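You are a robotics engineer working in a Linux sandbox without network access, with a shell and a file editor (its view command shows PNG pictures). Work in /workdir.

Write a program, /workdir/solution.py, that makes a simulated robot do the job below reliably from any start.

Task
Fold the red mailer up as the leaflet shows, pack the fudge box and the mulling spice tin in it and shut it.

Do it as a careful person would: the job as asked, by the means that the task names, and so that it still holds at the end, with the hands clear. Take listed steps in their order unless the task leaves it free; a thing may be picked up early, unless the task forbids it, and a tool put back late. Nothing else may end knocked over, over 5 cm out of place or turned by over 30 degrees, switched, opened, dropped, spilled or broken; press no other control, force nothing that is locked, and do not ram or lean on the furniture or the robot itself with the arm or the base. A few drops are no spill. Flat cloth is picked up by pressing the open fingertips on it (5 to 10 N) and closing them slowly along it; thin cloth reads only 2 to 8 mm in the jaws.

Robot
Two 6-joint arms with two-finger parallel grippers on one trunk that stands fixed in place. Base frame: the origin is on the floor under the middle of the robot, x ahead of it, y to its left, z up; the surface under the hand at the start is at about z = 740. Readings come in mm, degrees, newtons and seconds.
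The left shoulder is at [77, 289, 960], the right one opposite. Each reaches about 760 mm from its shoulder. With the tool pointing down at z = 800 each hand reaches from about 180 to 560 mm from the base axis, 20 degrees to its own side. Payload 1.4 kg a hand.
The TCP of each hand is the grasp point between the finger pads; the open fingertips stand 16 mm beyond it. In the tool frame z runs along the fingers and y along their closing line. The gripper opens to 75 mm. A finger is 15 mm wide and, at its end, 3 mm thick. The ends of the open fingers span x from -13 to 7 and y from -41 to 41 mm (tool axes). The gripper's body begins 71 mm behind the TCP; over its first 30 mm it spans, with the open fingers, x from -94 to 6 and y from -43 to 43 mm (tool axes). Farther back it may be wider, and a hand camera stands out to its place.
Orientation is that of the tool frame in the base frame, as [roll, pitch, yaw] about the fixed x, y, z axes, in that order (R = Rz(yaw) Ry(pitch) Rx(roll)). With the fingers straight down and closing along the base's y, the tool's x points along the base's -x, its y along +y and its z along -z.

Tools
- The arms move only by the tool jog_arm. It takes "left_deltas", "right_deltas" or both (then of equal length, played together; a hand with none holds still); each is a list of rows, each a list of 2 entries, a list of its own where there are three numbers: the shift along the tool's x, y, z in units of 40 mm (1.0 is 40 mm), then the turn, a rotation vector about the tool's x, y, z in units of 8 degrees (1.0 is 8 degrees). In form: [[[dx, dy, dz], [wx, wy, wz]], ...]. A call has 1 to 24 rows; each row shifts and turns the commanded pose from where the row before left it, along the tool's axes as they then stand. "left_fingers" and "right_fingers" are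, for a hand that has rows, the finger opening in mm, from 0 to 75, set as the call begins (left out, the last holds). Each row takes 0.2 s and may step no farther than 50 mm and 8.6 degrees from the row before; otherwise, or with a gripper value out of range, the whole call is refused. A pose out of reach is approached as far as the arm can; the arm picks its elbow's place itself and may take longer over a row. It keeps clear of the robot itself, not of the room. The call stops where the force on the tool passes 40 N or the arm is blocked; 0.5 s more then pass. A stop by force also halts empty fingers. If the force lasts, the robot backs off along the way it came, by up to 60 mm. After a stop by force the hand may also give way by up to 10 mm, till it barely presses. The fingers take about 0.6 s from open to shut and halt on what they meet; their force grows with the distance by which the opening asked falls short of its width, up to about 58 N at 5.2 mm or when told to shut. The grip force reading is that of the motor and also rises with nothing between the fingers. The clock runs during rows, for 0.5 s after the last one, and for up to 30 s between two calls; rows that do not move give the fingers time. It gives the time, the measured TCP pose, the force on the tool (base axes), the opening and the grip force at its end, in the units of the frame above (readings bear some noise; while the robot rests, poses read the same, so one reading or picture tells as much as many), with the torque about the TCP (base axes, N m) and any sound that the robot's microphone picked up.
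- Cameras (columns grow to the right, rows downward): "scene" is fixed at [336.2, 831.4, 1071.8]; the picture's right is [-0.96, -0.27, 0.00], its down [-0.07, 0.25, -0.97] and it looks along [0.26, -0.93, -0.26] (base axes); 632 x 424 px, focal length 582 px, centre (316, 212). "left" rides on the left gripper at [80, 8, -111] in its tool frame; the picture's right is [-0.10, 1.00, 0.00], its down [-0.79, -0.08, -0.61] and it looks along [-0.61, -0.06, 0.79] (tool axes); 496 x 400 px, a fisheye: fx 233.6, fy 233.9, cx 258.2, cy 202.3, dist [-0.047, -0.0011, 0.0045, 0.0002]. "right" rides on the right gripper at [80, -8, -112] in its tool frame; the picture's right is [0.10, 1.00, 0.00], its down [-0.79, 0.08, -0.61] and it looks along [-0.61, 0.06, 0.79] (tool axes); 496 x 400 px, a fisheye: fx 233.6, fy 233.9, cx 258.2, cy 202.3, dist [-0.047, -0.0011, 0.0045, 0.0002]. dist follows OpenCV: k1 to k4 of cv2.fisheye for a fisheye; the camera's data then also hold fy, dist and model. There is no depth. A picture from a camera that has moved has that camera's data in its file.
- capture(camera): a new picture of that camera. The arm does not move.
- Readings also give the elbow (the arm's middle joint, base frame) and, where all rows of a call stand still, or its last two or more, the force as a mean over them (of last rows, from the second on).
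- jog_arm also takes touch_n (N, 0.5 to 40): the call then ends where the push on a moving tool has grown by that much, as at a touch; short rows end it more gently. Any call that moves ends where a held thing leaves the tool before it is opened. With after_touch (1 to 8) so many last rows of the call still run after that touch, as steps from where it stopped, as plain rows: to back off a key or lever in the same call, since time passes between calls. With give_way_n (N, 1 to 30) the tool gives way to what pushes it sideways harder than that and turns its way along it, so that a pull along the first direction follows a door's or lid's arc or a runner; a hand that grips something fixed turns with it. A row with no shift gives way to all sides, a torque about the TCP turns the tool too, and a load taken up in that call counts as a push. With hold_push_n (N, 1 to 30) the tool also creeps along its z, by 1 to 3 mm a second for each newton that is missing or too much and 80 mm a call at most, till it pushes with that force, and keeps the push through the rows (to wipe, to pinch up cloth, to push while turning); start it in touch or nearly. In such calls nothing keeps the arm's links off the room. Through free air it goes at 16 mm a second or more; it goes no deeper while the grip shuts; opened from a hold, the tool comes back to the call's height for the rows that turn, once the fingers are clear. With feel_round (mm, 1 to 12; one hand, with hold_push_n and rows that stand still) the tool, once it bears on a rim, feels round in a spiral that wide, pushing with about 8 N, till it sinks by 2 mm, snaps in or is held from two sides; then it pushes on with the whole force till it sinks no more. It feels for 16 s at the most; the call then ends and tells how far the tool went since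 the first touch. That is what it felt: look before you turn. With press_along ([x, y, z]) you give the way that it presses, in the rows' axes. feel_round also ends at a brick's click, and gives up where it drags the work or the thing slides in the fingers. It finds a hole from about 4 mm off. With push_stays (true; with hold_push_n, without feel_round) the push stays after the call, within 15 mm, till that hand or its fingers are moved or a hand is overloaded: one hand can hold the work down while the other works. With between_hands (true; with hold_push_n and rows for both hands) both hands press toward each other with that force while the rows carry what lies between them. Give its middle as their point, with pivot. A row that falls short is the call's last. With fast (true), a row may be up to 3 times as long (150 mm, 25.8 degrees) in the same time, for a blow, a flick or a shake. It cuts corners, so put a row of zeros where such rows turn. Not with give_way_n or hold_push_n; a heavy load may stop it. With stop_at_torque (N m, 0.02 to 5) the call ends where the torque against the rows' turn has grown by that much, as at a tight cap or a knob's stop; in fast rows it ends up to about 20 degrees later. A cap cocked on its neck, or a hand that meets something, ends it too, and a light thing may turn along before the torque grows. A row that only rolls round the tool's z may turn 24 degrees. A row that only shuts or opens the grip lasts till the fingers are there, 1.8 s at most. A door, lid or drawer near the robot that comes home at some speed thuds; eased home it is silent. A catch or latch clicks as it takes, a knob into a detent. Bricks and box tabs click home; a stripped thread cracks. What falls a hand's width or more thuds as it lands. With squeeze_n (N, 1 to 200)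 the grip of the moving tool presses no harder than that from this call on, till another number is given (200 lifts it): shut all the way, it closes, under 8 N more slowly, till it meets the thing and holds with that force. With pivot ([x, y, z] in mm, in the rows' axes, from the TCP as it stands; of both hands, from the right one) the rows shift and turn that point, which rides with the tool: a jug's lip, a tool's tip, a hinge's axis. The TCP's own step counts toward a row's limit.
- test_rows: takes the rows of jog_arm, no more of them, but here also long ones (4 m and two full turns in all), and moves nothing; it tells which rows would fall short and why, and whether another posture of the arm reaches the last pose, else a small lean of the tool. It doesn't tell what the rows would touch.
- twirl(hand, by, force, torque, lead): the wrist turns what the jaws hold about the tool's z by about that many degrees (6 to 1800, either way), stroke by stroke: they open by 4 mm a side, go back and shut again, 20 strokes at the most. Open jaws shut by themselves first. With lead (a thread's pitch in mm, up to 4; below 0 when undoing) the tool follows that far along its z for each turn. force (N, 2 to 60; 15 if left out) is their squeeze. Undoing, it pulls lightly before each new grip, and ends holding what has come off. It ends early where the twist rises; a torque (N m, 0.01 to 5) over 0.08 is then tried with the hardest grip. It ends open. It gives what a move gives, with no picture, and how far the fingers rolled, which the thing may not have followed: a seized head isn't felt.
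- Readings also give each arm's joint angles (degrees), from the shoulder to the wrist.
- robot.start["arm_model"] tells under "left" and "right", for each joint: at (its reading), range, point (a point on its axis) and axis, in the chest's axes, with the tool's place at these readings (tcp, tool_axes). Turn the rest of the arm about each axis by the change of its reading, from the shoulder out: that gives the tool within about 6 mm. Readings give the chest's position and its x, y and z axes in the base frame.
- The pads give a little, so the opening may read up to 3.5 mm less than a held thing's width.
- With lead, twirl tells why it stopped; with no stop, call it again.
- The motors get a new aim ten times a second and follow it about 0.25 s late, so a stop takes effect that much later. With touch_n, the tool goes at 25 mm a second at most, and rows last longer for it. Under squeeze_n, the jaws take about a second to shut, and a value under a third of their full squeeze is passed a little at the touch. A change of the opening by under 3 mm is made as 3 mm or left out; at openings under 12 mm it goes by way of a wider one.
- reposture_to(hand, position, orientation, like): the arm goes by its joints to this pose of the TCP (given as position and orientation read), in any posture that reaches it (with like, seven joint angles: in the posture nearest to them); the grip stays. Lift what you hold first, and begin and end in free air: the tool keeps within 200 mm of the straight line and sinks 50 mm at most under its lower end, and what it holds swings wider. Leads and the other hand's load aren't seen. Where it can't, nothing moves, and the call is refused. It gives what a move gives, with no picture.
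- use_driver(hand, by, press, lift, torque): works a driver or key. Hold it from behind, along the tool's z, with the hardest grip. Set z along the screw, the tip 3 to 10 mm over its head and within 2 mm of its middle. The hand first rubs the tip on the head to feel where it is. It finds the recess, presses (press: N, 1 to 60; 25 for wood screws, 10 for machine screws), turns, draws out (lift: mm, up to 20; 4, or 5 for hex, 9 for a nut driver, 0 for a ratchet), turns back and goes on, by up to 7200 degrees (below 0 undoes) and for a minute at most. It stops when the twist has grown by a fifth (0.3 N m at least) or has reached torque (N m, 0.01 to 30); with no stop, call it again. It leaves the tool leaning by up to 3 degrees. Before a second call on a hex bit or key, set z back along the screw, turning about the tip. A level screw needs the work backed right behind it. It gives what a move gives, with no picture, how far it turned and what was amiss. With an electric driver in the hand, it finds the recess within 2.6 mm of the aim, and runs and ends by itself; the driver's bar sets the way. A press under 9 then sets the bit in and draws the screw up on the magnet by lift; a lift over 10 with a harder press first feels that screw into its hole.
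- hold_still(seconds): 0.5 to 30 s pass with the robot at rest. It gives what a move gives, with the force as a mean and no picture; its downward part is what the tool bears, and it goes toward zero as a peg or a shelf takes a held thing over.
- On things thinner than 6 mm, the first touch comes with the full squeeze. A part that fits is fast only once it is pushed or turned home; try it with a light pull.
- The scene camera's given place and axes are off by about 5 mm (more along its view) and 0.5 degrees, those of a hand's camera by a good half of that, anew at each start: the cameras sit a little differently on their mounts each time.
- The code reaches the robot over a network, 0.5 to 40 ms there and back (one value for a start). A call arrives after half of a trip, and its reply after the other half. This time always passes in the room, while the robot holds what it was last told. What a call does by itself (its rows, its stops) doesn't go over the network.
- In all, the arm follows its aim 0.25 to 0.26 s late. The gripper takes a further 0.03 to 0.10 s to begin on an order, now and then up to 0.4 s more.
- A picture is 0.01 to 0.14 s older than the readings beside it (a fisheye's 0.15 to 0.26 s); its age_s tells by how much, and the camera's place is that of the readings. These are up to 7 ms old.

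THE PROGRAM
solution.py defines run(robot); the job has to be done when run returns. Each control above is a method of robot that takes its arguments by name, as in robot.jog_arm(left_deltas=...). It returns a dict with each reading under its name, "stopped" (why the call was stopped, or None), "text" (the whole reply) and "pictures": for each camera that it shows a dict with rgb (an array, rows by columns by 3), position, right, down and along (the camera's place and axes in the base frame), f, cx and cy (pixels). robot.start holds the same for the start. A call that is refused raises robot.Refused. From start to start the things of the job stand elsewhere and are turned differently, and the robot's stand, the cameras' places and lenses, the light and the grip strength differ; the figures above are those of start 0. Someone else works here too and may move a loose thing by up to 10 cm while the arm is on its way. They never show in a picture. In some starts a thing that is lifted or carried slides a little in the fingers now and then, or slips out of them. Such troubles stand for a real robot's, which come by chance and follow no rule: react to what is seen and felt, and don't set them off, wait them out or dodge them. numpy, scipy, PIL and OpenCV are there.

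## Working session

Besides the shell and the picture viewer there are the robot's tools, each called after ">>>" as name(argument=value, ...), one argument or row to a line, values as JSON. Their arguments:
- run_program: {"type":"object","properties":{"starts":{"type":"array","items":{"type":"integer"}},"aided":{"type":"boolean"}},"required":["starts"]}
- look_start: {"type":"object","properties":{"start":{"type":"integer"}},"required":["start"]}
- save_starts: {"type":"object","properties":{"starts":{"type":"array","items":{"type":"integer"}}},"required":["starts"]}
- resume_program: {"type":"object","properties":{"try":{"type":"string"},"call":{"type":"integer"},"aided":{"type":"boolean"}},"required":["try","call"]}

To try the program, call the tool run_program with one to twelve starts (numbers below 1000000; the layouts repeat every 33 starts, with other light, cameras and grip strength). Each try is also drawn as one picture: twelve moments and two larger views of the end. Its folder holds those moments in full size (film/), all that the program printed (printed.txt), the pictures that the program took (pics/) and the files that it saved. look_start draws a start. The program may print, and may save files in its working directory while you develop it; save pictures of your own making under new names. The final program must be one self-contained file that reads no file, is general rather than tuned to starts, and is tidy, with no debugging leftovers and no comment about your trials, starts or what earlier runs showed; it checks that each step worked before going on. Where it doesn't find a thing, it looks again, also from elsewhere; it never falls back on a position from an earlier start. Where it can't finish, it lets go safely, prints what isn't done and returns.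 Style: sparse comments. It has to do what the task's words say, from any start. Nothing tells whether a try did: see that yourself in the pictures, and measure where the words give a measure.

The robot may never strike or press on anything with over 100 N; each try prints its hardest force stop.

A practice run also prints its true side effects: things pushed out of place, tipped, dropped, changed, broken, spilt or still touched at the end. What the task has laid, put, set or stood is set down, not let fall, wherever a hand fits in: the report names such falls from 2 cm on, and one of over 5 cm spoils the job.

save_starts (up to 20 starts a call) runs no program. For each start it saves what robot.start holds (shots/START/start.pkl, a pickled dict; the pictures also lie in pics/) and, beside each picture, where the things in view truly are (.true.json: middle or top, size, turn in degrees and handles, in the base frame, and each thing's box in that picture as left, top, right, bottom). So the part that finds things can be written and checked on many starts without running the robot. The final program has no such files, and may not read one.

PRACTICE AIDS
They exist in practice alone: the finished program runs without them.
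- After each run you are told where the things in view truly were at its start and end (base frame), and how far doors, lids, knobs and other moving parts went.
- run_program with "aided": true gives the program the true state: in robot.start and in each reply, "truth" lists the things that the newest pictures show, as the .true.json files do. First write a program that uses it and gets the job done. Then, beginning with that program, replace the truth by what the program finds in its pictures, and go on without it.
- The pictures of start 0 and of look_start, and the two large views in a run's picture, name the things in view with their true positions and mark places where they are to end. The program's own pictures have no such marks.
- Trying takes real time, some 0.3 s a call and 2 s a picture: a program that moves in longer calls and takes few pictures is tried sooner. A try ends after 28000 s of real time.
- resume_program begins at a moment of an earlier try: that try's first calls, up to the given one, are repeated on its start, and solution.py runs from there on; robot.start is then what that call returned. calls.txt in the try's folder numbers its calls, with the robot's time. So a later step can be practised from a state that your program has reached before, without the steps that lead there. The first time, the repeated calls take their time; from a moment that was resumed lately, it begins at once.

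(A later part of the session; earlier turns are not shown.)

```bash
cd /workdir; cat src/b_shapes.py src/c_mailer.py src/f_skills.py
```

```text
# ---------------------------------------------------------------- the robot's bulk

def hull(points):
    h = ConvexHull(points)
    return np.asarray(points, float)[h.vertices], np.unique(h.equations.round(6), axis=0)


def block(lo, hi):
    return [[x, y, z] for x in (lo[0], hi[0]) for y in (lo[1], hi[1]) for z in (lo[2], hi[2])]


def prism(x, z0, z1, r):
    return [[x + r * np.cos(a), r * np.sin(a), z] for a in np.arange(8) * np.pi / 4 for z in (z0, z1)]


FINGER = np.array([[x, y, z] for x, z, t in ((6, 16, 3), (-6, 16, 3), (-20, 0, 5), (-45, -28, 8), (6, -45, 23), (6, -60, 23),
                                             (-45, -60, 23)) for y in (0, t)], float)
FINGER_HULLS = {s: hull(FINGER * [1, s, 1]) for s in (-1, 1)}
BODY_HULLS = [hull(p) for p in (
    block((-94, -43, -90), (6, 43, -60)), block((-97, -43, -60), (-45, 43, -48)), prism(-44, -90, -195, 31),
    block((-15, -14, -126), (75, 14, -112)), block((72, -22, -135), (104, 22, -103)))]


def hand_hulls(opening):
    parts = []
    for s, (corners, planes) in FINGER_HULLS.items():
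        shift = np.array([0, s * opening / 2, 0])
        parts.append((corners + shift, np.c_[planes[:, :3], planes[:, 3] - planes[:, :3] @ shift]))
    return parts + BODY_HULLS


def arm_balls(h, q, opening):
    """Centres and radii of balls that cover the arm, from the shoulder out."""
    points, axes, P = links(h, q)
    out = SIDE[h] * axes[4]
    along = lambda a, b, n, r: np.c_[np.linspace(a, b, n), np.full(n, r)]
    w = opening / 2
    hand = np.array([[-44, 0, -166, 33], [-44, 0, -135, 31], [-44, 0, -105, 31], [10, 0, -119, 12], [35, 0, -119, 12],
                     [60, 0, -119, 12], [88, 0, -119, 22]]
                    + [[x, y, -75, 30] for x in (-18, -70) for y in (-22, 22)]
                    + [[x, s * (w + y), z, r] for s in (-1, 1)
                       for x, y, z, r in ((-10, 8, -42, 20), (-40, 5, -45, 18), (-8, 3, -14, 15), (0, 2, 8, 8))], float)
    hand[:, :3] = apply(P, hand[:, :3])
    return np.r_[along(points[1], points[2], 6, 42), along(points[2], points[3], 7, 36),
                 along(points[3] + 45 * out, points[4] + 78 * out, 3, 35), hand]


def ball_gap(a, b):
    return (norm(a[:, None, :3] - b[None, :, :3], axis=2) - a[:, None, 3] - b[None, :, 3]).min()


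def stand_gap(h, balls):
    """Room to the robot's platform, its pole and the arm's own upper part."""
    b = balls[9:]
    d = np.maximum(np.abs(b[:, :3] - [30, 0, 812]) - [138, 405, 48], 0)
    own = np.r_[balls[:9], [[60, 300 * SIDE[h], z, 45] for z in (880, 920, 960)]]
    return min((norm(d, axis=1) - b[:, 3]).min(), (np.hypot(b[:, 0] + 32, b[:, 1]) - b[:, 3] - 35).min(),
               ball_gap(own, balls[16:]))


def hull_gaps(P, opening, points):
    """Distance of each point from the fingers and from the hand's body."""
    X = apply(inv(P), points)
    d = np.array([(X @ planes[:, :3].T + planes[:, 3]).max(1) for _, planes in hand_hulls(opening)])
    return d[:2].min(0), d[2:].min(0)


# ---------------------------------------------------------------- the mailer
# Its frame: x to the right, y toward the lid, z up from the table. Outlines are those of the flat blank.

OUT = {'left': -1, 'right': 1}


def both_sides(half):
    return half + [(-x, y) for x, y in half[::-1]]


PANELS = {  # parent, a point on the crease, the way out from it, outline
    'base': (None, (0, 0), (0, 0), both_sides([(93.3, -56.5), (93.3, 56.5)])),
    'front wall': ('base', (0, -56.5), (0, -1), both_sides([(0, -109), (8, -112), (11, -120), (90, -120), (90, -56.5)])),
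    'back wall': ('base', (0, 56.5), (0, 1), both_sides([(90, 56.5), (90, 119.4)])),
    'lid': ('back wall', (0, 119.4), (0, 1), both_sides([(82, 119.4), (82, 229)])),
    'tuck flap': ('lid', (0, 229), (0, 1), both_sides([(77, 229), (77, 266), (72, 279), (59, 284)]))}
EAR = [(90, 61), (141, 61), (141, 103.5), (116, 116.5), (90, 116.5)]
for _side, _s in OUT.items():
    for _name, _parent, _x, _outline in (
            ('front ear', 'front wall', 90, [(x, -y) for x, y in EAR[::-1]]),
            ('back ear', 'back wall', 90, EAR),
            ('outer wall', 'base', 93.3, [(93.3, -58), (156.3, -58), (156.3, 58), (93.3, 58)]),
            ('wall top', _side + ' outer wall', 156.3, [(156.3, -53), (163.1, -52.5), (163.1, 52.5), (156.3, 53)]),
            ('inner wall', _side + ' wall top', 163.1, [(163.1, -52.5), (223.5, -51), (223.5, 51), (163.1, 52.5)]),
            ('lid wing', 'lid', 82, [(82, 122), (100, 127), (120, 146), (134, 170), (134, 203), (82, 221)])):
        PANELS[_side + ' ' + _name] = (_parent, (_s * _x, 0), (_s, 0), [(_s * x, y) for x, y in _outline[::_s]])


def dots(outline, spacing=7):
    corners = np.array(outline, float)
    rim = [np.linspace(a, b, int(norm(b - a) / 4) + 2)[:-1] for a, b in zip(corners, np.roll(corners, -1, 0))]
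    lo, hi = corners.min(0), corners.max(0)
    inside = [(x, y) for x in np.arange(lo[0], hi[0], spacing) for y in np.arange(lo[1], hi[1], spacing)
              if cv2.pointPolygonTest(corners.astype(np.float32), (x, y), True) > 2]
    flat = np.vstack(rim + [np.reshape(inside, (-1, 2))])
    return np.c_[flat, np.full(len(flat), 1.5)]


DOTS = {name: dots(panel[3]) for name, panel in PANELS.items()}


def frames(angles):
    """Where each panel of the flat blank is when the creases stand at these angles."""
    F = {'base': np.eye(4)}
    for name, (parent, at, out, _) in PANELS.items():
        if parent:
            R = turn(np.array([out[1], -out[0], 0.]) * angles.get(name, 0))
            at = np.array([*at, 1.5])
            F[name] = F[parent] @ pose(at - R @ at, R)
    return F


def card_dots(angles, without=()):
    return np.vstack([apply(M, DOTS[name]) for name, M in frames(angles).items() if name not in without])


# ---------------------------------------------------------------- folding

UP = np.array([0, 0, 1.])


REST = {h: pose([290, 370 * SIDE[h], 930], DOWN) for h in HANDS}


def raised(P, dz):
    return pose([0, 0, dz]) @ P


def crease_moment(length, angle, rest=0):
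    """N mm with which a crease of this length resists."""
    return length / 30 * np.clip(angle - rest, 0, 12 + .4 * max(angle - 12, 0))


def touching(R, opening, tip, panel, M, spot, back_off=True):
    """Hand pose with the fingertip on the panel's outer face at the spot, or its side on the panel's edge."""
    normal = M[:3, 2]
    P = put(apply(M, [*spot, 0]), R, tip)
    card = apply(M, DOTS[panel])
    for d in np.arange(0, 30, .5):
        if hull_gaps(pose(-d * normal) @ P, opening, card)[0].min() > 1:
            break
    return pose(-d * normal) @ P


def tilted(camera, x=0, y=0):
    """The camera's side toward an azimuth, the fingers tilted by so many degrees toward x and y."""
    return facing(camera, np.degrees(np.arctan2(y, x)), np.hypot(x, y))


def on_panel(name, angle, point, **others):
    """A point of the flat blank when this panel stands at the angle, and the way into its outer face."""
    M = frames({name: angle, **{k.replace('_', ' '): v for k, v in others.items()}})[name]
    return apply(M, point), M[:3, 2]


DRAG_SPOTS = [(s * x, y) for s in (-1, 1) for x, y in ((114, -86), (114, 86), (106, 185))]


def stroke(h, points, camera):
    """Poses that take the fingertip through these points, as far as the arm has room."""
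    poses, balls = [], []
    for p in points:
        d = p[:2] - [60, 300 * SIDE[h]]
        azimuth = np.degrees(np.arctan2(d[1], d[0]))
        P = put(p, facing(azimuth + 180 + camera, azimuth, np.clip((norm(d) - 420) / 3.5, 0, 40)))
        q, margin = inverse(h, P)
        b = arm_balls(h, q, 0)
        if margin < 8 or stand_gap(h, b) < 15:
            break
        poses.append(P)
        balls.append(b)
    return poses, balls


class Folder:
    def __init__(self, hands, B):
        self.hands, self.B, self.angles = hands, B, {}
        self.things = np.zeros((0, 3))

    def obstacles(self):
        return np.r_[apply(self.B, card_dots(self.angles)), self.things]

    def room(self, h, P, opening, points, other=True):
        """Least room, in mm or degrees, that the arm has in this pose."""
        arm, mate = self.hands.arm[h], self.hands.arm[OTHER[h]]
        q, margin = inverse(h, P)
        balls = arm_balls(h, q, opening)
        gaps = [3 * margin, stand_gap(h, balls) + 8, min(apply(P, c)[:, 2].min() for c, _ in hand_hulls(opening)) - TABLE]
        if other:
            gaps.append(ball_gap(balls, arm_balls(mate.h, mate.q, mate.width)) + 4)
        near = points[norm(points - apply(P, [0, 0, -90]), axis=1) < 190]
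        if len(near):
            gaps.append(np.min(hull_gaps(P, opening, near)))
        few = points[::6]
        return min(min(gaps), ball_gap(balls[6:16], np.c_[few, np.zeros(len(few))]))

    def travel(self, h, goal, opening=None, want=18):
        """Takes the hand through free air to a pose in the base frame."""
        arm, points = self.hands.arm[h], self.obstacles()
        start, wide = arm.goal, max(arm.width, opening or 0)
        want = min(want, min(self.room(h, P, wide, points) for P in (start, goal)) - 2)

        def through(*poses):
            qs = [inverse(h, P)[0] for P in poses]
            way = []
            for a, b, P, Q in zip(qs, qs[1:], poses, poses[1:]):
                n = int(max(norm(gap(P, Q)[:3]) / 35, np.abs(b - a).max() / 7)) + 1
                for t in np.arange(1, n + 1) / n:
                    J = forward(h, a + (b - a) * t)
                    J[:3, 3] += apply(P, TIP) * (1 - t) + apply(Q, TIP) * t - apply(J, TIP)
                    way.append(J if t < 1 else Q)
            return way

        lift = lambda P, z: raised(P, max(0, TABLE + z - P[2, 3]))
        back = lambda P: P @ pose([0, 0, -70])
        rest = REST[h]
        routes = [(), *((lift(start, z), lift(goal, z)) for z in (110, 190)), (back(start), back(goal)),
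                  *((lift(back(start), z), lift(back(goal), z)) for z in (150, 290)),
                  (lift(start, 150), rest, lift(goal, 150)), (back(start), rest, back(goal)),
                  (lift(start, 290), raised(rest, 80), lift(goal, 290))]
        best = (-np.inf, None)
        for route in routes:
            way, least = through(start, *route, goal), np.inf
            for P in way:
                least = min(least, self.room(h, P, wide, points))
                if least <= best[0]:
                    break
            best = max(best, (least, way), key=lambda b: b[0])
            if least >= want:
                break
        if best[0] < want - 2: say('travel', h, 'room', round(best[0]), 'want', round(want))
        if best[0] < min(want, 0) - 8:
            raise Trouble('no clear way for the %s hand' % h)
        fingers = {} if opening is None else {h: opening}
        return self.hands.move(**{h: best[1]}, fingers=fingers, step=45, spin=8.3, squeeze_n=200)

    def reach(self, h, P, opening=None):
        return self.travel(h, self.B @ P, opening)

    def rest(self, h):
        return self.travel(h, REST[h])

    def go(self, h, poses, force=None, point=TIP, opening=None, **options):
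        """Moves one hand; poses and forces are in the mailer's frame."""
        poses = [self.B @ P for P in (poses if isinstance(poses, list) else [poses])]
        if force is not None:
            options['force'] = {h: (np.asarray(force, float) @ self.B[:3, :3].T, point)}
        if opening is not None:
            options['fingers'] = {h: opening}
        return self.hands.move(**{h: poses}, **options)

    def at(self, h):
        return inv(self.B) @ self.hands.arm[h].now()

    def hold(self, h, spot, R, opening=60, newtons=16):
        """Presses the base down with both fingertips."""
        P = put([*spot, 3 + 6 * abs(R[2, 0])], R)
        self.reach(h, raised(P, 20), opening)
        self.go(h, raised(P, 8), wait=0)
        self.go(h, raised(P, -1), step=5, wait=0)
        self.go(h, P, force=-newtons * UP)

    def unhold(self, h, clear=70):
        P = inv(self.B) @ self.hands.arm[h].goal
        self.go(h, [raised(P, 4), raised(P, clear)], wait=0)

    def pinch_up(self, h, spot, out, sideways, roll, press=18, squeeze=14):
        """Stands one fingertip on the spot, pinches the flap's edge with the other and rolls it up."""
        arm, out = self.hands.arm[h], unit([*out, 0])
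        crease = np.cross(out, UP)
        R = turn(out * sideways) @ facing(180 if out[1] else -90)
        standing = lambda width: (0, -np.sign(R[:, 1] @ out) * width / 2, 16)
        rolled = lambda p, a, width=75: put(p, turn(crease * a) @ R, standing(width))
        p = np.array([*spot, 3 + abs(sideways) / 10])
        self.reach(h, rolled(p + 35 * UP, -2.8), 75)
        self.go(h, rolled(p + 10 * UP, -2.8), wait=2)
        self.hands.settle(h)
        self.go(h, rolled(p - 2 * UP, -2.8), step=5, wait=0)
        self.go(h, rolled(p, -2.8), force=-press * UP, point=standing(75))
        self.hands.grip(h, 0, wait=8, squeeze_n=squeeze)
        tip = standing(arm.width)
        show(self.hands,'pinched',self.B,[h],tip)
        p[:2] = apply(self.at(h), tip)[:2]
        self.go(h, [rolled(p, a, arm.width) for a in np.linspace(3, roll, 7)], force=-press * UP, point=tip, spin=8, wait=0)
        show(self.hands,'rolled',self.B,[h],tip)
        self.go(h, [raised(self.at(h), z) for z in (8, 20, 45)], opening=75, step=30, wait=0)

    def drag(self, goal, press=8, step=15):
        """Drags the flat blank toward a pose under one or two fingertips."""
        hands, B = self.hands, self.B
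        about, by = np.array([0, 45, 3.]), wrap(yaw_of(goal) - yaw_of(B))
        shift = apply(goal, about) - apply(B, about)
        count = int(max(norm(shift) / 25, abs(by) / 8)) + 1
        course = [pose(apply(B, about) + shift * t, rot('z', by * t)) @ pose(-apply(B, about)) @ B
                  for t in np.arange(count + 1) / count]
        ways = {h: [] for h in HANDS}
        for h in HANDS:
            for spot in DRAG_SPOTS:
                options = [stroke(h, [apply(M, (*spot, 3)) for M in course], a) for a in (0, -50, 50, -100, 100)]
                poses, balls = max(options, key=lambda o: len(o[0]))
                if len(poses) > 1:
                    ways[h].append((np.array(spot), poses, balls))
        plans = []
        for a, left, left_balls in ways['left']:
            for b, right, right_balls in ways['right']:
                n = 0
                while n < min(len(left), len(right)) and norm(a - b) > 200 and ball_gap(left_balls[n], right_balls[n]) > 30:
                    n += 1
                if n > 1:
                    plans.append((n + norm(a - b) / 1000, dict(left=left[:n], right=right[:n]), a, b))
        if not plans:
            raise Trouble('the blank cannot be moved')
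        _, way, a, b = max(plans, key=lambda plan: plan[0])
        say('drag', a, b, len(way['left']), 'of', count + 1)
        for h in way:
            self.travel(h, raised(way[h][0], 25), 0)
        hands.move(**{h: [raised(w[0], 8), raised(w[0], -1)] for h, w in way.items()}, step=7, wait=0)
        hands.move(force={h: (-press * UP, TIP) for h in way})
        pushes = {h: (press * (.55 * np.array([unit(apply(Q, TIP) - apply(P, TIP)) for P, Q in zip(w, w[1:])]) - UP), TIP)
                  for h, w in way.items()}
        hands.move(**{h: w[1:] for h, w in way.items()}, force=pushes, step=step)
        self.B = course[len(way['left']) - 1]
        show(hands, 'dragged', self.B)
        hands.move(**{h: [raised(hands.arm[h].now(), z) for z in (3, 40)] for h in way})
```

```bash
cd /workdir; cat dev/dv.py dev/flat.py dev/walls.py dev/sides.py dev/lid.py dev/e31.py dev/mk.sh dev/lg.sh dev/l2.sh dev/v.py
```

```text
# ================================================================ DEV
import os, pickle, glob, time, traceback
np.set_printoptions(precision=1, suppress=True, linewidth=220)
_lf = None
def say(*a):
    global _lf
    if _lf is None: _lf = open('log.txt', 'w')
    print(*a, file=_lf, flush=True)
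class Spy:
    def __init__(s, robot):
        s.r = robot; s.start = robot.start; s.Refused = robot.Refused; s.n = 0; s.truth = {}; s.pics = []; s.note(robot.start); s.tag=None
    def note(s, r):
        for t in r.get('truth', []) or []: s.truth[t['name'].replace('red mailer ', '')] = dict(t, n=s.n)
    def __getattr__(s, k):
        def f(**kw):
            r = getattr(s.r, k)(**kw); s.n += 1; s.note(r)
            extra = [l[:200] for l in r['text'].split('\n') if l and not l.startswith(('time', 'left_', 'right_', 'chest', 'stops so far')) and 'joints allow' not in l]
            if extra and k not in ('capture','test_rows'): say('   !', s.n, extra)
            return r
        return f
SHORT = {'front wall':'F','back wall':'B','left front ear':'lfe','right front ear':'rfe','left back ear':'lbe','right back ear':'rbe','left outer wall':'lo','right outer wall':'ro','left wall top':'lt','right wall top':'rt','left inner wall':'li','right inner wall':'ri','lid':'L','left lid wing':'lw','right lid wing':'rw','tuck flap':'T'}
def angles_text(spy):
    return ' '.join(f"{SHORT.get(n,n)}={t['now']:.1f}{'' if t['n']==spy.n else '?'}" for n, t in sorted(spy.truth.items()) if abs(t.get('now', 0)) > .6)
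PIV={'front wall':(0,-56.5),'back wall':(0,56.5),'lid':(0,119.4),'tuck flap':(0,229)}
for _h,_s in OUT.items(): PIV.update({_h+' outer wall':(93.3*_s,0),_h+' wall top':(156.3*_s,0),_h+' inner wall':(163.1*_s,0),_h+' front ear':(90*_s,-88.8),_h+' back ear':(90*_s,88.8),_h+' lid wing':(82.2*_s,172.7)})
def true_angles(spy): return {n:t['now'] for n,t in spy.truth.items() if n in PANELS}
def true_box(spy):
    m = spy.truth['red mailer']; F=frames(true_angles(spy)); a=[[0,0]]; b=[m['centre'][:2]]
    for n,t in spy.truth.items():
        if n in PIV and t['n']==m['n']: a.append(apply(F[n],[*PIV[n],1.5])[:2]); b.append(t['pivot'][:2])
    a=np.array(a); b=np.array(b)
    o=least_squares(lambda v:np.r_[(a@rot('z',v[2])[:2,:2].T+v[:2]-b).ravel(),v[2]-m['yaw']],[*m['centre'][:2],m['yaw']],loss='soft_l1')
    return planar(*o.x)
def show(H, tag, B, hs=HANDS, point=TIP):
    spy = H.robot; o = f'[{spy.n}] {tag:8s}'; I = inv(B)
    for h in hs:
        a = H.arm[h]; o += f" {h[0]}:{apply(I @ a.now(), point)} e{apply(I @ a.now(), point) - apply(I @ a.goal, point)} f{I[:3,:3]@a.push[0]} w{a.width:.1f} g{a.grip:.0f}"
    m = spy.truth.get('red mailer')
    say(o, '|', angles_text(spy), '|', *((gap(B,true_box(spy))[[0,1,5]], m['centre'][2]-741, m['tilt']) if m else ()))
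def snap(H, cam, tag):
    p = H.picture(cam); cv2.imwrite(f'{tag}_{cam}.png', p['rgb'][:, :, ::-1]); return p
def checkpoint(H, name, **extra):
    spy = H.robot; H.robot = None; r = H.reply; H.reply = {k: v for k, v in r.items() if k != 'pictures'}
    pickle.dump(dict(H=H.__dict__ | dict(arm={h: a.__dict__ for h, a in H.arm.items()}), n=spy.n, truth=spy.truth, extra=extra), open(f'cp_{name}.pkl', 'wb')); H.robot = spy
    say('CHECKPOINT', name, os.path.basename(os.getcwd()), spy.n)
def restore(robot, run, name):
    d = pickle.load(open(f'/workdir/runs/{run}/cp_{name}.pkl', 'rb')); spy = Spy(robot); spy.n = d['n']; spy.truth = d['truth'] | spy.truth
    H = Hands.__new__(Hands); H.__dict__.update(d['H']); H.robot = spy
    for h in HANDS:
        a = Arm.__new__(Arm); a.push=(np.zeros(3),TIP); a.__dict__.update(H.arm[h]); H.arm[h] = a
    return H, d['extra']


HALF=[(11,-120),(89,-120),(91,-116.5),(116,-116.5),(141,-103.5),(141,-61),(94,-61),(94,-58),(156,-58),(156,-53),(163,-52.5),(223.5,-51),(223.5,51),(163,52.5),(156,53),(156,58),(94,58),(94,61),(141,61),(141,103.5),(116,116.5),(91,116.5),(83,122),(100,127),(120,146),(134,170),(134,203),(83,221),(82,229),(77,229),(77,266),(72,279),(59,284)]
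def outline(half,gap=5,skip=4):
    P=np.array(half+[(-x,y) for x,y in half[::-1]],float); pts=[]; nor=[]
    for a,b in zip(P[:-1],P[1:]):
        L=np.linalg.norm(b-a); d=(b-a)/L
        if L<2*skip+1 or (abs(abs(a[1])-57.5)<2 and abs(abs(b[1])-57.5)<2 and max(abs(a[0]),abs(b[0]))<140): continue
        for t in np.linspace(skip,L-skip,max(1,int((L-2*skip)/gap)+1)):
            q=a+d*t
            if abs(abs(q[1])-57.5)<2 and abs(q[0])<145: continue
            pts.append([*q,0]); nor.append([d[1],-d[0],0])
    return np.array(pts),np.array(nor)
def shades(p):
    if 'red' not in p:
        f=p['rgb'].astype(np.float32); p['red']=(f[...,0]-f[...,1])/(f[...,0]+f[...,1]+12); p['lum']=f[...,1]
    return p['red'],p['lum']
def edges(p,C,pts,nor,reach):
    red,lum=shades(p); X=pts.copy()
    X[:,2]+=np.where(((C[:3,3]-pts)*nor).sum(1)>0,0,2.5)
    u=project(p,C,X); t=project(p,C,X+np.cross([0,0,1],nor))-u; t/=np.linalg.norm(t,axis=1,keepdims=True)+1e-9
    n=np.stack([t[:,1],-t[:,0]],1); n*=np.sign(((project(p,C,X+nor)-u)*n).sum(1))[:,None]
    s=np.arange(-reach-3,reach+3.01,.5); S=u[:,None]+n[:,None]*s[None,:,None]
    Rd=sample(red,S); G=sample(lum,S); k=6
    ok=(Rd[:,:-2*k]>.3)&(Rd[:,2*k:]<.18)&(G[:,2*k:]>1.8*G[:,:-2*k]+10)
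    mid=(G[:,:-2*k]+G[:,2*k:])/2; a=G[:,k:-k]; b=G[:,k+1:1-k]
    ok&=(a<=mid)&(b>mid)
    off=s[k:-k][None]+.5*(mid-a)/np.maximum(b-a,1e-3)
    j=np.where(ok,np.abs(off),1e9).argmin(1); i=np.arange(len(j)); good=ok[i,j]
    return X[good],(u+n*off[i,j][:,None])[good],n[good],good
def fitcam(p,C,reaches=(24,16,10,6,3,3)):
    pts,nor=outline(HALF)
    for reach in reaches:
        X,u,n,g=edges(p,C,pts,nor,reach)
        f=lambda v:np.concatenate([((project(p,C@nudge(v),X)-u)*n).sum(1),v[:3]/20,v[3:]/5])
        o=least_squares(f,np.zeros(6),loss='soft_l1' if reach>6 else 'cauchy',f_scale=max(.5,reach/8)); C=C@nudge(o.x)
    cov=inv(o.jac.T@o.jac)*2+np.diag([.5]*3+[.12]*3)**2
    return C,o.fun[:-6],np.linalg.cholesky(inv(cov)).T
def calibrate(arm,S,B):
    def f(v):
        c=CAL_MEAN+v*CAL_SPREAD
        return np.concatenate([W@gap(B@C,arm.camera(q,c,0)) for q,C,W in S]+[v])
    o=least_squares(f,(arm.cal-CAL_MEAN)/CAL_SPREAD,max_nfev=5); arm.cal=CAL_MEAN+o.x*CAL_SPREAD
    return o.fun[:-30].std()
HOME={h:pose([260,380*SIDE[h],950],DOWN) for h in HANDS}
def dev_calibrate(H,B):
    H.move(**HOME)
    for h in HANDS:
        s=SIDE[h]; arm=H.arm[h]; S=[]
        arm.sight_tips(H.picture(h))
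        for p,az,tilt,roll in (((0,0,130),45,10,0),((-60,60,90),30,25,50),((-80,-40,60),90,40,0),((-40,-40,60),90,10,-90),((20,20,60),20,20,-40),((0,60,80),70,35,60),((0,-30,60),100,15,40)):
            P=B@put([p[0]*s,p[1],p[2]],lean(90-s*az,tilt,s*roll))
            if arm.solve(P)[1]<3: say('skip',h,p); continue
            H.move(**{h:P},wait=2); pic=H.picture(h); arm.sight_tips(pic)
            C0=inv(B)@arm.camera(); C,res,W=fitcam(pic,C0)
            if res.std()<.8 and len(res)>60: S.append((arm.q.copy(),C,W))
            e=apply(C@inv(arm.mount),TIP)-apply(C0@inv(arm.mount),TIP)
            say(h,len(res),res.std().round(2),'pred err',e,'fit',calibrate(arm,S,B).round(2),'track',apply(arm.now(),TIP)-apply(arm.goal,TIP)); arm.goal=arm.now()
        say(arm.cal,np.array(arm.tips).T,arm.drag)
        H.move(**{h:HOME[h]})
def loc(H,h,B,tag='x'):
    """box pose as this hand sees it"""
    arm=H.arm[h]; pic=snap(H,h,tag); C,res,W=fitcam(pic,inv(B)@arm.camera(),(10,6,3,3)); B2=arm.camera()@inv(C)
    say('loc',h,len(res),res.std().round(2),'tip',apply(inv(B2)@arm.now(),TIP),'was',apply(inv(B)@arm.now(),TIP),turn_of((inv(B)@B2)[:3,:3])); return B2
def drag(H,h,B,B2,roll=0,spot=(0,0)):
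    R=lean(0,0,roll); P=put([*spot,3],R)
    H.move(**{h:[B@raised(P,80),B@raised(P,8)]},fingers={h:75}); H.move(**{h:B@raised(P,-1)},step=5); H.move(**{h:B@P},force={h:([0,0,-12],TIP)})
    d=unit(B2[:3,3]-B[:3,3]); way=[planar(*(B[:2,3]+(B2-B)[:2,3]*t),yaw_of(B)+t*wrap(yaw_of(B2)-yaw_of(B)))@P for t in np.linspace(0,1,9)[1:]]
    H.move(**{h:way},force={h:(3.*d+[0,0,-12],TIP)},step=20); show(H,'dragged',B2,[h])
    H.move(**{h:[raised(H.arm[h].now(),4),B2@raised(P,120)]})
def dev_park(H,h,name,to):
    t=H.robot.truth[name]; c=np.array(t['centre'],float); c[2]=743
    P=max((put(c,lean(t['yaw']+a,0)) for a in (0,180)),key=lambda P:inverse(h,P)[1]); Q=put([*to,743],lean(0,0))
    H.move(**{h:[raised(P,90),P]},fingers={h:75}); H.grip(h,0,wait=8,squeeze_n=10); say('grip',H.arm[h].width,H.arm[h].grip)
    H.move(**{h:[raised(P,50),raised(Q,50),Q]}); H.grip(h,75); H.move(**{h:raised(Q,150)}); say(H.robot.truth[name])
def sync(W):
    W.B=true_box(W.hands.robot); W.angles=true_angles(W.hands.robot)
def fold_back(W,peak=162):
    H=W.hands
    W.hold('right',(0,-30),tilted(180,4,33),0,16)
    def at(t,r,tilt):
        p,n=on_panel('back wall',t,(0,56.5+r,-3)); return put(p,tilted(180,8,-tilt)),n*crease_moment(180,t,W.angles['back wall'])/r
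    t0=W.angles['back wall']
    P=at(t0,200,80)[0]; P=raised(P,-14); P[2,3]=max(P[2,3],42)
    W.reach('left',pose([0,70,0])@P,0); W.go('left',P); show(H,'under',W.B)
    for k in [(max(t0,34),185,80),(43,130,80),(54,70,72),(72,52,62),(90,50,55),(110,50,47),(127,50,40)]:
        P,f=at(*k); W.go('left',P,force=f,step=20); show(H,'b%d'%k[0],W.B)
    P=inv(W.B)@H.arm['right'].goal
    W.go('right',[raised(P,4),P@pose([0,0,-70]),pose([0,-90,-10])@P@pose([0,0,-110])]); show(H,'left',W.B)
    for k in [(145,50,35),(peak,50,30)]:
        P,f=at(*k); W.go('left',P,force=f,step=10); show(H,'b%d'%k[0],W.B)
    H.insist('left',W.B[:3,:3]@unit(f)); show(H,'insist',W.B); snap(H,'scene','back')
    W.go('left',[at(t,50,tl)[0] for t,tl in ((140,35),(115,45),(90,55),(70,62))],step=15); W.go('left',pose([0,50,20])@W.at('left')); show(H,'done',W.B)

def fold_front(W,peak=150):
    H=W.hands; t0=W.angles['front wall']; tb=W.angles['back wall']
    p,n=on_panel('back wall',tb,(10,56.5+12,-4)); S=put(p,tilted(180,3,-50))
    W.reach('left',pose([0,25,10])@S,0); W.go('left',S,step=10)
    R=tilted(180,0,10); edge=on_panel('front wall',t0,(0,-120,0))[0]
    W.reach('right',put([25,edge[1]-22,60],R),0); W.go('right',put([25,edge[1]-16,min(edge[2]-12,40)],R)); show(H,'ready',W.B)
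    def push(t,p,r):
        n=on_panel('front wall',t,(0,0,0))[1]; f=n*crease_moment(180,t,t0)/r
        if t<90: f=np.array([0,crease_moment(180,t,t0)/(r*np.sin(np.radians(t))),0])
        P=put([25,*p],R); stop=np.array([0,-f[1] if t<140 else 0,0])
        H.move(left=W.B@S,right=W.B@P,force={'right':(W.B[:3,:3]@f,TIP),'left':(W.B[:3,:3]@stop,TIP)},step=12); show(H,'f%d'%t,W.B); return f
    for t,p,r in ((45,(-98,24),62),(60,(-82,32),60),(90,(-61,45),50),(120,(-36,44),50),(135,(-25,38),50),(peak,on_panel('front wall',peak,(0,-56.5-50,-3))[0][1:],50)):
        if t>t0+8: f=push(t,p,r)
    H.insist('right',W.B[:3,:3]@unit(f),most=18); show(H,'insist',W.B); snap(H,'scene','front')
    W.go('right',[put([25,*p],R) for p in ((-30,42),(-62,52),(-90,60),(-100,90))],step=15)
    W.go('left',pose([0,40,25])@S); show(H,'done',W.B)


def wall_grasp(x,camera,leaning,angle,depth=36):
    M=frames({'front wall':angle})['front wall']@inv(frames({'front wall':90})['front wall'])
    return M@put([x,-56.5,1.5+depth],tilted(camera,leaning,0))
def take_wall(W,h,x,camera,leaning):
    H=W.hands; P=wall_grasp(x,camera,leaning,W.angles['front wall'])
    up=-frames(W.angles)['front wall'][:3,1]
    W.reach(h,pose(45*up)@P,36); W.go(h,P,step=15); H.settle(h); H.grip(h,0,wait=7,squeeze_n=30); show(H,'took',W.B,[h])
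    W.held=(x,camera,leaning)
def carry(W,h,G,angle):
    H=W.hands; B=W.B; P=wall_grasp(*W.held,angle); by=wrap(yaw_of(G)-yaw_of(B))
    H.move(**{h:[planar(*(B[:2,3]+(G-B)[:2,3]*t),yaw_of(B)+by*t)@P for t in np.linspace(0,1,9)]},step=25,spin=6); H.settle(h); W.B=G; show(H,'carried',G,[h])
def drop_wall(W,h):
    H=W.hands; W.go(h,inv(W.B)@H.arm[h].goal); H.grip(h,40,squeeze_n=200); W.go(h,[raised(W.at(h),z) for z in (40,70)])
def mirrored(s,p,o,point=TIP):
    return put([s*p[0],p[1],p[2]],tilted(o[0] if s>0 else 180-o[0],s*o[1],o[2]),point)
EAR_WAY={'front':(35,[(-12,(-88,-25,16)),(40,(-88,-25,15)),(85,(-88,-29,18)),(125,(-94,-38,16)),(157,(-96,-35,2))]),
         'back':(18,[(-14,(-86,-63,3)),(40,(-114,-47,4)),(85,(-135,-31,18)),(125,(-145,-15,25)),(157,(-135,5,38))])}
def fold_ear(W,side,which,peak=157):
    H=W.hands; s=OUT[side]; name=f'{side} {which} ear'; r,keys=EAR_WAY[which]; y=(56.5+r)*(1 if which=='back' else -1)
    def at(t,force=True):
        o=[np.interp(t,[k[0] for k in keys],[k[1][i] for k in keys]) for i in range(3)]
        M=frames({**W.angles,name:t})[name]; P=mirrored(s,(0,0,0),o); P=put(apply(M,(s*130,y,-4)),P[:3,:3])
        return P,M[:3,2]*crease_moment(55,t,W.angles.get(name,0))/40
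    t0=W.angles.get(name,0)-12
    P=at(t0)[0]; W.reach(side,P@pose([0,0,-55]),0); W.go(side,P); show(H,'ready',W.B)
    for t in (15,40,65,85,105,125,142,peak):
        P,f=at(t); W.go(side,P,force=f,step=12); show(H,'e%d'%t,W.B,[side])
    H.insist(side,W.B[:3,:3]@unit(f),most=6); show(H,'insist',W.B); snap(H,'scene',which)
    P=at(peak-8)[0]; W.go(side,[P,raised(P,25),raised(P,60)],step=15); show(H,'done',W.B)
def fold_side(W,side):
    H=W.hands; s=OUT[side]; o=OTHER[side]; G=W.at(o)
    edge=pose([-s*93.3,0,0]); tip=lambda a:edge@pose(R=rot('y',-s*a))@inv(edge)@G
    W.reach(side,mirrored(s,(255,-14,25),(-90,-60,9)),0)
    W.go(o,[tip(a) for a in (3,5,7)],force=-4*UP,step=8,spin=3); show(H,'tilted',W.B)
    W.go(side,[mirrored(s,(235,-14,12),(-90,-60,9)),mirrored(s,(203,-14,12),(-90,-60,9))],step=20)
    W.go(o,[tip(a) for a in (5,3,0)],force=-4*UP,step=8,spin=3); W.go(o,G,force=-9*UP); show(H,"under",W.B); sync(W); snap(H,'scene','under')
    for (a,b,c),r,y,w,ori,F in (((15,3,3),42,-14,0,(-90,-62,9),.7),((30,8,8),42,-14,0,(-90,-65,10),1),((48,17,16),42,-14,0,(-90,-60,13),1.3),((65,28,26),42,-12,0,(-90,-50,21),1.6),((78,37,34),40,-6,25,(-90,-40,29),2),((88,45,42),38,2,52,(-90,-32,36),2.5)):
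        M=frames({side+' outer wall':a,side+' wall top':b,side+' inner wall':c})[side+' inner wall']
        pt=(0,s*(w/2+1.5*(w>0)),16); P=put(apply(M,(s*(163.1+r),y,-2)),mirrored(s,(0,0,0),ori)[:3,:3],pt)
        W.go(side,P,force=F*M[:3,2],point=pt,opening=w,step=12,wait=2); show(H,'s%d'%a,W.B,[side],pt)
    for y,z,w,tx,F in ((8,38,50,-22,2),(12,28,46,-12,2.5),(14,19,40,-4,2),(14,11,36,0,4)):
        pt=(0,-s*w/2,16); P=mirrored(s,(95,y,z),(-90,tx,42),pt); W.go(side,P,force=-F*UP,point=pt,opening=w,step=6,wait=3); show(H,'z%d'%z,W.B,[side],pt)
    checkpoint(H,'palm',B=W.B)
    for w,F in ((22,4),(7,4),(7,16),(13,16),(22,16)):
        pt=(0,-s*max(w,9.5)/2,16); P=mirrored(s,(95,17,11),(-90,0,42),pt); W.go(side,P,force=-F*UP,point=pt,opening=w,wait=4); show(H,'w%d'%w,W.B,[side],pt)
    W.go(side,W.at(side),force=0*UP); W.go(side,W.at(side)@pose([0,0,-75])); show(H,'away',W.B)
def take_side(W,h):
    H=W.hands; P=mirrored(OUT[h],(90,0,30),(-90,0,35))
    W.reach(h,P@pose([0,0,-60]),34); W.go(h,P,step=15); H.settle(h); H.grip(h,0,wait=7,squeeze_n=30); W.go(h,P,force=-6*UP); show(H,'took',W.B,[h])
def right_back_wall(W,side):
    H=W.hands; s=OUT[side]; o=(-86,-63,3); at=lambda x,t,off:mirrored(s,on_panel('back wall',t,(x,56.5+26,-off))[0],o)
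    t=W.angles['back wall']
    W.reach(side,at(150,t-14,14),0); W.go(side,at(80,t-14,14)); W.go(side,at(80,94,5),force=[0,-4,0],step=8); show(H,'upright',W.B,[side])
    W.go(side,[at(80,70,14),at(160,70,14)]); show(H,'off',W.B,[side])
def take_ears(W,side):
    H=W.hands; s=OUT[side]; at=lambda y,z:mirrored(s,(90,y,z),(-90,0,38))
    W.reach(side,at(0,75),30)
    for y0,z0 in ((24,32),(11,30)):
        W.go(side,at(y0,z0),step=15); H.settle(side); H.grip(side,0,wait=8,squeeze_n=7); show(H,'nipped',W.B,[side])
        W.go(side,at(10,15),force=-8*UP,step=4); show(H,'down',W.B,[side])
        if y0>20: W.go(side,W.at(side),force=0*UP,opening=24,squeeze_n=200); show(H,'let',W.B,[side])
    H.grip(side,0,wait=6,squeeze_n=45); show(H,'clamped',W.B,[side])


def pack(W,h,name,z,width,squeeze):
    H=W.hands; t=H.robot.truth[name]; s=OUT[h]
    az=t['yaw']+180*round((180-t['yaw'])/180)
    P=put([*t['centre'][:2],745],facing(az))
    W.travel(h,raised(P,60),75); H.move(**{h:P},step=15); H.settle(h); H.grip(h,0,wait=9,squeeze_n=squeeze); say('grip',H.arm[h].width,H.arm[h].grip)
    Q=put([0,3,z+8],tilted(90-90*s,0,9))
    H.move(**{h:raised(P,95)})
    W.go(h,[pose([s*150,-30,90])@Q,pose([0,-10,95-z])@Q,raised(Q,25)],step=30); H.settle(h); show(H,'above',W.B,[h]); snap(H,h,'above')
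    W.go(h,raised(Q,-1),step=6); show(H,'down',W.B,[h]); say(H.robot.truth[name])
    H.grip(h,width+6,squeeze_n=200); W.go(h,[raised(Q,30),pose([0,-15,110])@Q]); say(H.robot.truth[name]); W.rest(h)
def face_grasp(M,spot,psi,s,flip):
    u=np.array([s*np.sin(np.radians(psi)),np.cos(np.radians(psi)),0]); z=-u; x=flip*np.array([-s*u[1],s*u[0],0])
    return M@put([*spot,1.5],np.column_stack([x,np.cross(z,x),z]))
def fold_tuck(W,peak=115,back=-35):
    H=W.hands; h='right'; l0=W.angles['lid']
    at=lambda l,t:face_grasp(frames({**W.angles,'lid':l,'tuck flap':t})['tuck flap'],(42,229+20),42,1,-1)
    P=at(l0,0); W.reach(h,P@pose([0,0,-55]),40); W.go(h,P,step=20); H.settle(h); H.grip(h,0,wait=6,squeeze_n=30); show(H,'tuck',W.B)
    for t in (20,45,70,95,peak):
        l=l0+(back-l0)*t/peak; F=(crease_moment(154,t)+crease_moment(164,-l))/110
        W.go(h,at(l,t),force=-F*frames({**W.angles,'lid':l})['lid'][:3,2]); show(H,'t%d'%t,W.B,[h])
    snap(H,'scene','tuck')
    P=at(-12,62); W.go(h,P); show(H,'back',W.B,[h]); H.grip(h,30,squeeze_n=200); W.go(h,P@pose([0,0,-70])); show(H,'off',W.B,[h])
def fold_wing(W,side):
    H=W.hands; s=OUT[side]; name=side+' lid wing'; L=frames(W.angles)['lid']; n=L[:3,2]
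    R=mirrored(s,(0,0,0),(183,-70,-2))[:3,:3]; way=np.sign(R[:,1]@n)
    def at(x,d,w):
        pt=(0,way*w/2,16); return put(apply(L,(s*x,180,1.5+d)),R,pt),pt
    P=at(120,-20,0)[0]
    W.reach(side,P@pose([0,0,-40]),0); W.go(side,P); show(H,'behind',W.B,[side])
    for t,x,d,w in ((15,120,8,12),(35,115,24,29),(55,106,34,39),(75,95,40,45),(95,80,41,46),(115,65,38,43),(135,54,30,35),(150,48,22,26),(165,45,13,15)):
        P,pt=at(x,d,w); f=frames({**W.angles,name:t})[name][:3,2]*crease_moment(99,t)/38
        if t>100: f=f-n*(f@n)*min(1,(t-95)/30)
        W.go(side,P,force=f,point=pt,opening=w,step=10,wait=3); show(H,'w%d'%t,W.B,[side],pt)
        if t in (55,115,165): snap(H,side,'w%d'%t)
    H.grip(side,0,squeeze_n=25); show(H,'pinch',W.B,[side]); snap(H,'scene','wing')
    for x,d,w in ((52,32,40),(70,50,58),(98,54,62)):
        W.go(side,at(x,d,w)[0],opening=w,step=15,wait=2,squeeze_n=200)
    W.go(side,at(x,d,w)[0]@pose([0,0,-50])); show(H,'done',W.B,[side])
def take_tuck(W,h):
    H=W.hands; s=OUT[h]
    at=lambda l,t:face_grasp(frames({**W.angles,'lid':l,'tuck flap':t})['tuck flap'],(s*42,229+22),42,s,-1)
    P=at(W.angles['lid'],W.angles['tuck flap']); W.reach(h,P@pose([0,0,-60]),36); W.go(h,P,step=20); H.grip(h,0,wait=6,squeeze_n=30)
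    W.go(h,at(0,W.angles['tuck flap']),force=-7*UP); show(H,'has tuck',W.B,[h])
def drop_tuck(W,h):
    H=W.hands; P=inv(W.B)@H.arm[h].goal; W.go(h,P); H.grip(h,30,squeeze_n=200); W.go(h,P@pose([0,0,-70])); show(H,'off',W.B,[h])
def shut(W,r=33):
    H=W.hands; l0,t0=W.angles['lid'],W.angles['tuck flap']
    S=put((0,61,42),tilted(180,0,-55)); W.reach('left',pose([0,25,10])@S,0); W.go('left',S,step=10)
    def at(l,t,tl,off=0):
        F=frames({**W.angles,'lid':l,'tuck flap':t}); M=F['tuck flap']; p=apply(M,(0,229+r,-2-off))
        arms=[p-apply(F['lid'],(0,119.4,1.5)),p-apply(M,(0,229,1.5))]
        f=np.linalg.solve([[-a[2],a[1]] for a in arms],[crease_moment(164,l-l0),4.7*(t-t0)])
        return put(p,tilted(180,0,tl)),np.r_[0,f]
    W.reach('right',at(l0,t0,20,20)[0],0); W.go('right',at(l0,t0,20,0)[0],step=8); show(H,'touch',W.B)
    extra={h:np.zeros(3) for h in HANDS}
    for k in ((l0+8,t0+8,22),(l0+17,t0+17,25),(22,78,28),(32,88,30),(41,98,34),(49,106,38),(55,111,41),(59,112,43),(63,112,44),(67,111,46),(71,108,47)):
        P,f=at(*k); f=W.B[:3,:3]@f*.6
        H.move(left=W.B@S,right=W.B@P,force={'right':(f+extra['right'],TIP),'left':(extra['left'],TIP)},step=10,wait=0); show(H,'c%d'%k[0],W.B)
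        for h in HANDS:
            a=H.arm[h]; J=np.array([torques(h,a.q,d) for d in np.eye(3)]); m=a.miss()
            if norm(m)>1.5: extra[h]+=.7*np.linalg.solve(1000*(J/STIFFNESS)@J.T,m)
    snap(H,'scene','in'); checkpoint(H,'in',B=W.B)
    H.move(left=W.B@S,right=W.B@pose([0,-10,3])@P,step=5); show(H,'eased',W.B)
    W.go('right',[pose([0,-25,6])@P,pose([0,-35,60])@P]); show(H,'left',W.B); snap(H,'right','left'); sync(W)
    top=lambda l,off=0:put(apply(frames({**W.angles,'lid':l})['lid'],(0,212,-2-off)),tilted(180,0,20))
    l=W.angles['lid']; W.reach('right',top(l,20),0)
    for l,F in ((l,0),(78,3),(85,5),(90,8),(90,14)):
        W.go('right',top(l),force=-F*UP,step=6); show(H,'p%d'%l,W.B,['right'])
    W.go('right',top(90,50)); W.go('left',pose([0,40,25])@S); show(H,'done',W.B); snap(H,'right','done'); snap(H,'scene','done')
def run(robot):
    H,x=restore(robot,'058_start2','wings'); spy=H.robot; W=Folder(H,true_box(spy)); sync(W)
    shut(W); W.rest('left'); W.rest('right')
#!/bin/bash
cd /workdir; cat src/*.py dev/dv.py "$@" > solution.py
#!/bin/bash
# compact log: lg.sh [run] [tail n]
cd /workdir; d=$(ls -d runs/${1:-}* | tail -1); echo $d; tail -${2:-200} $d/log.txt | sed -E 's/ +/ /g; s/\[ /[/g; s/\. /.0 /g; s/ f\[0.0 0.0 0.\]//g; s/ (l|r)(i|o|t|w)=-?[01]\.[0-9]\??//g; s/ L=-?[01]\.[0-9]\??//' ; tail -15 $d/printed.txt
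#!/bin/bash
/workdir/dev/lg.sh "$@" | sed -E 's/ (lbe|lfe|rbe|rfe|li|lo|lt|ri|ro|rt|B|F)=[-0-9.?]+//g' | cut -c1-230
import sys,glob,os
sys.path.insert(0,'/workdir/dev')
from mont import mont
from PIL import Image
# usage: v.py run tag1 tag2 ... [crop=l,t,r,b] [cols=n] [w=px]
a=sys.argv[1:]; o=dict(x.split('=') for x in a if '=' in x); a=[x for x in a if '=' not in x]
runs=sorted(glob.glob('/workdir/runs/*'))
d=runs[-1] if a[0]=='-' else [r for r in runs if os.path.basename(r).startswith(a[0])][-1]
fs=[]
for t in a[1:]: fs+=sorted(glob.glob(f'{d}/{t}_*.png') or glob.glob(f'{d}/{t}.png') or glob.glob(f'{d}/{t}'),key=os.path.getmtime)
ims=[]
for f in fs:
    im=Image.open(f).convert('RGB')
    if 'crop' in o and im.size[0]>600: im=im.crop(tuple(map(int,o['crop'].split(','))))
    if 'hcrop' in o and im.size[0]==496: im=im.crop(tuple(map(int,o['hcrop'].split(','))))
    ims.append(im.point(lambda v:int(255*(v/255)**.75)))
w=int(o.get('w',520)); cols=min(int(o.get('cols',3)),len(ims))
mont(ims,'/workdir/dev/a.png',cols,(w,int(w*ims[0].size[1]/ims[0].size[0])),[os.path.basename(f)[:-4] for f in fs])
```

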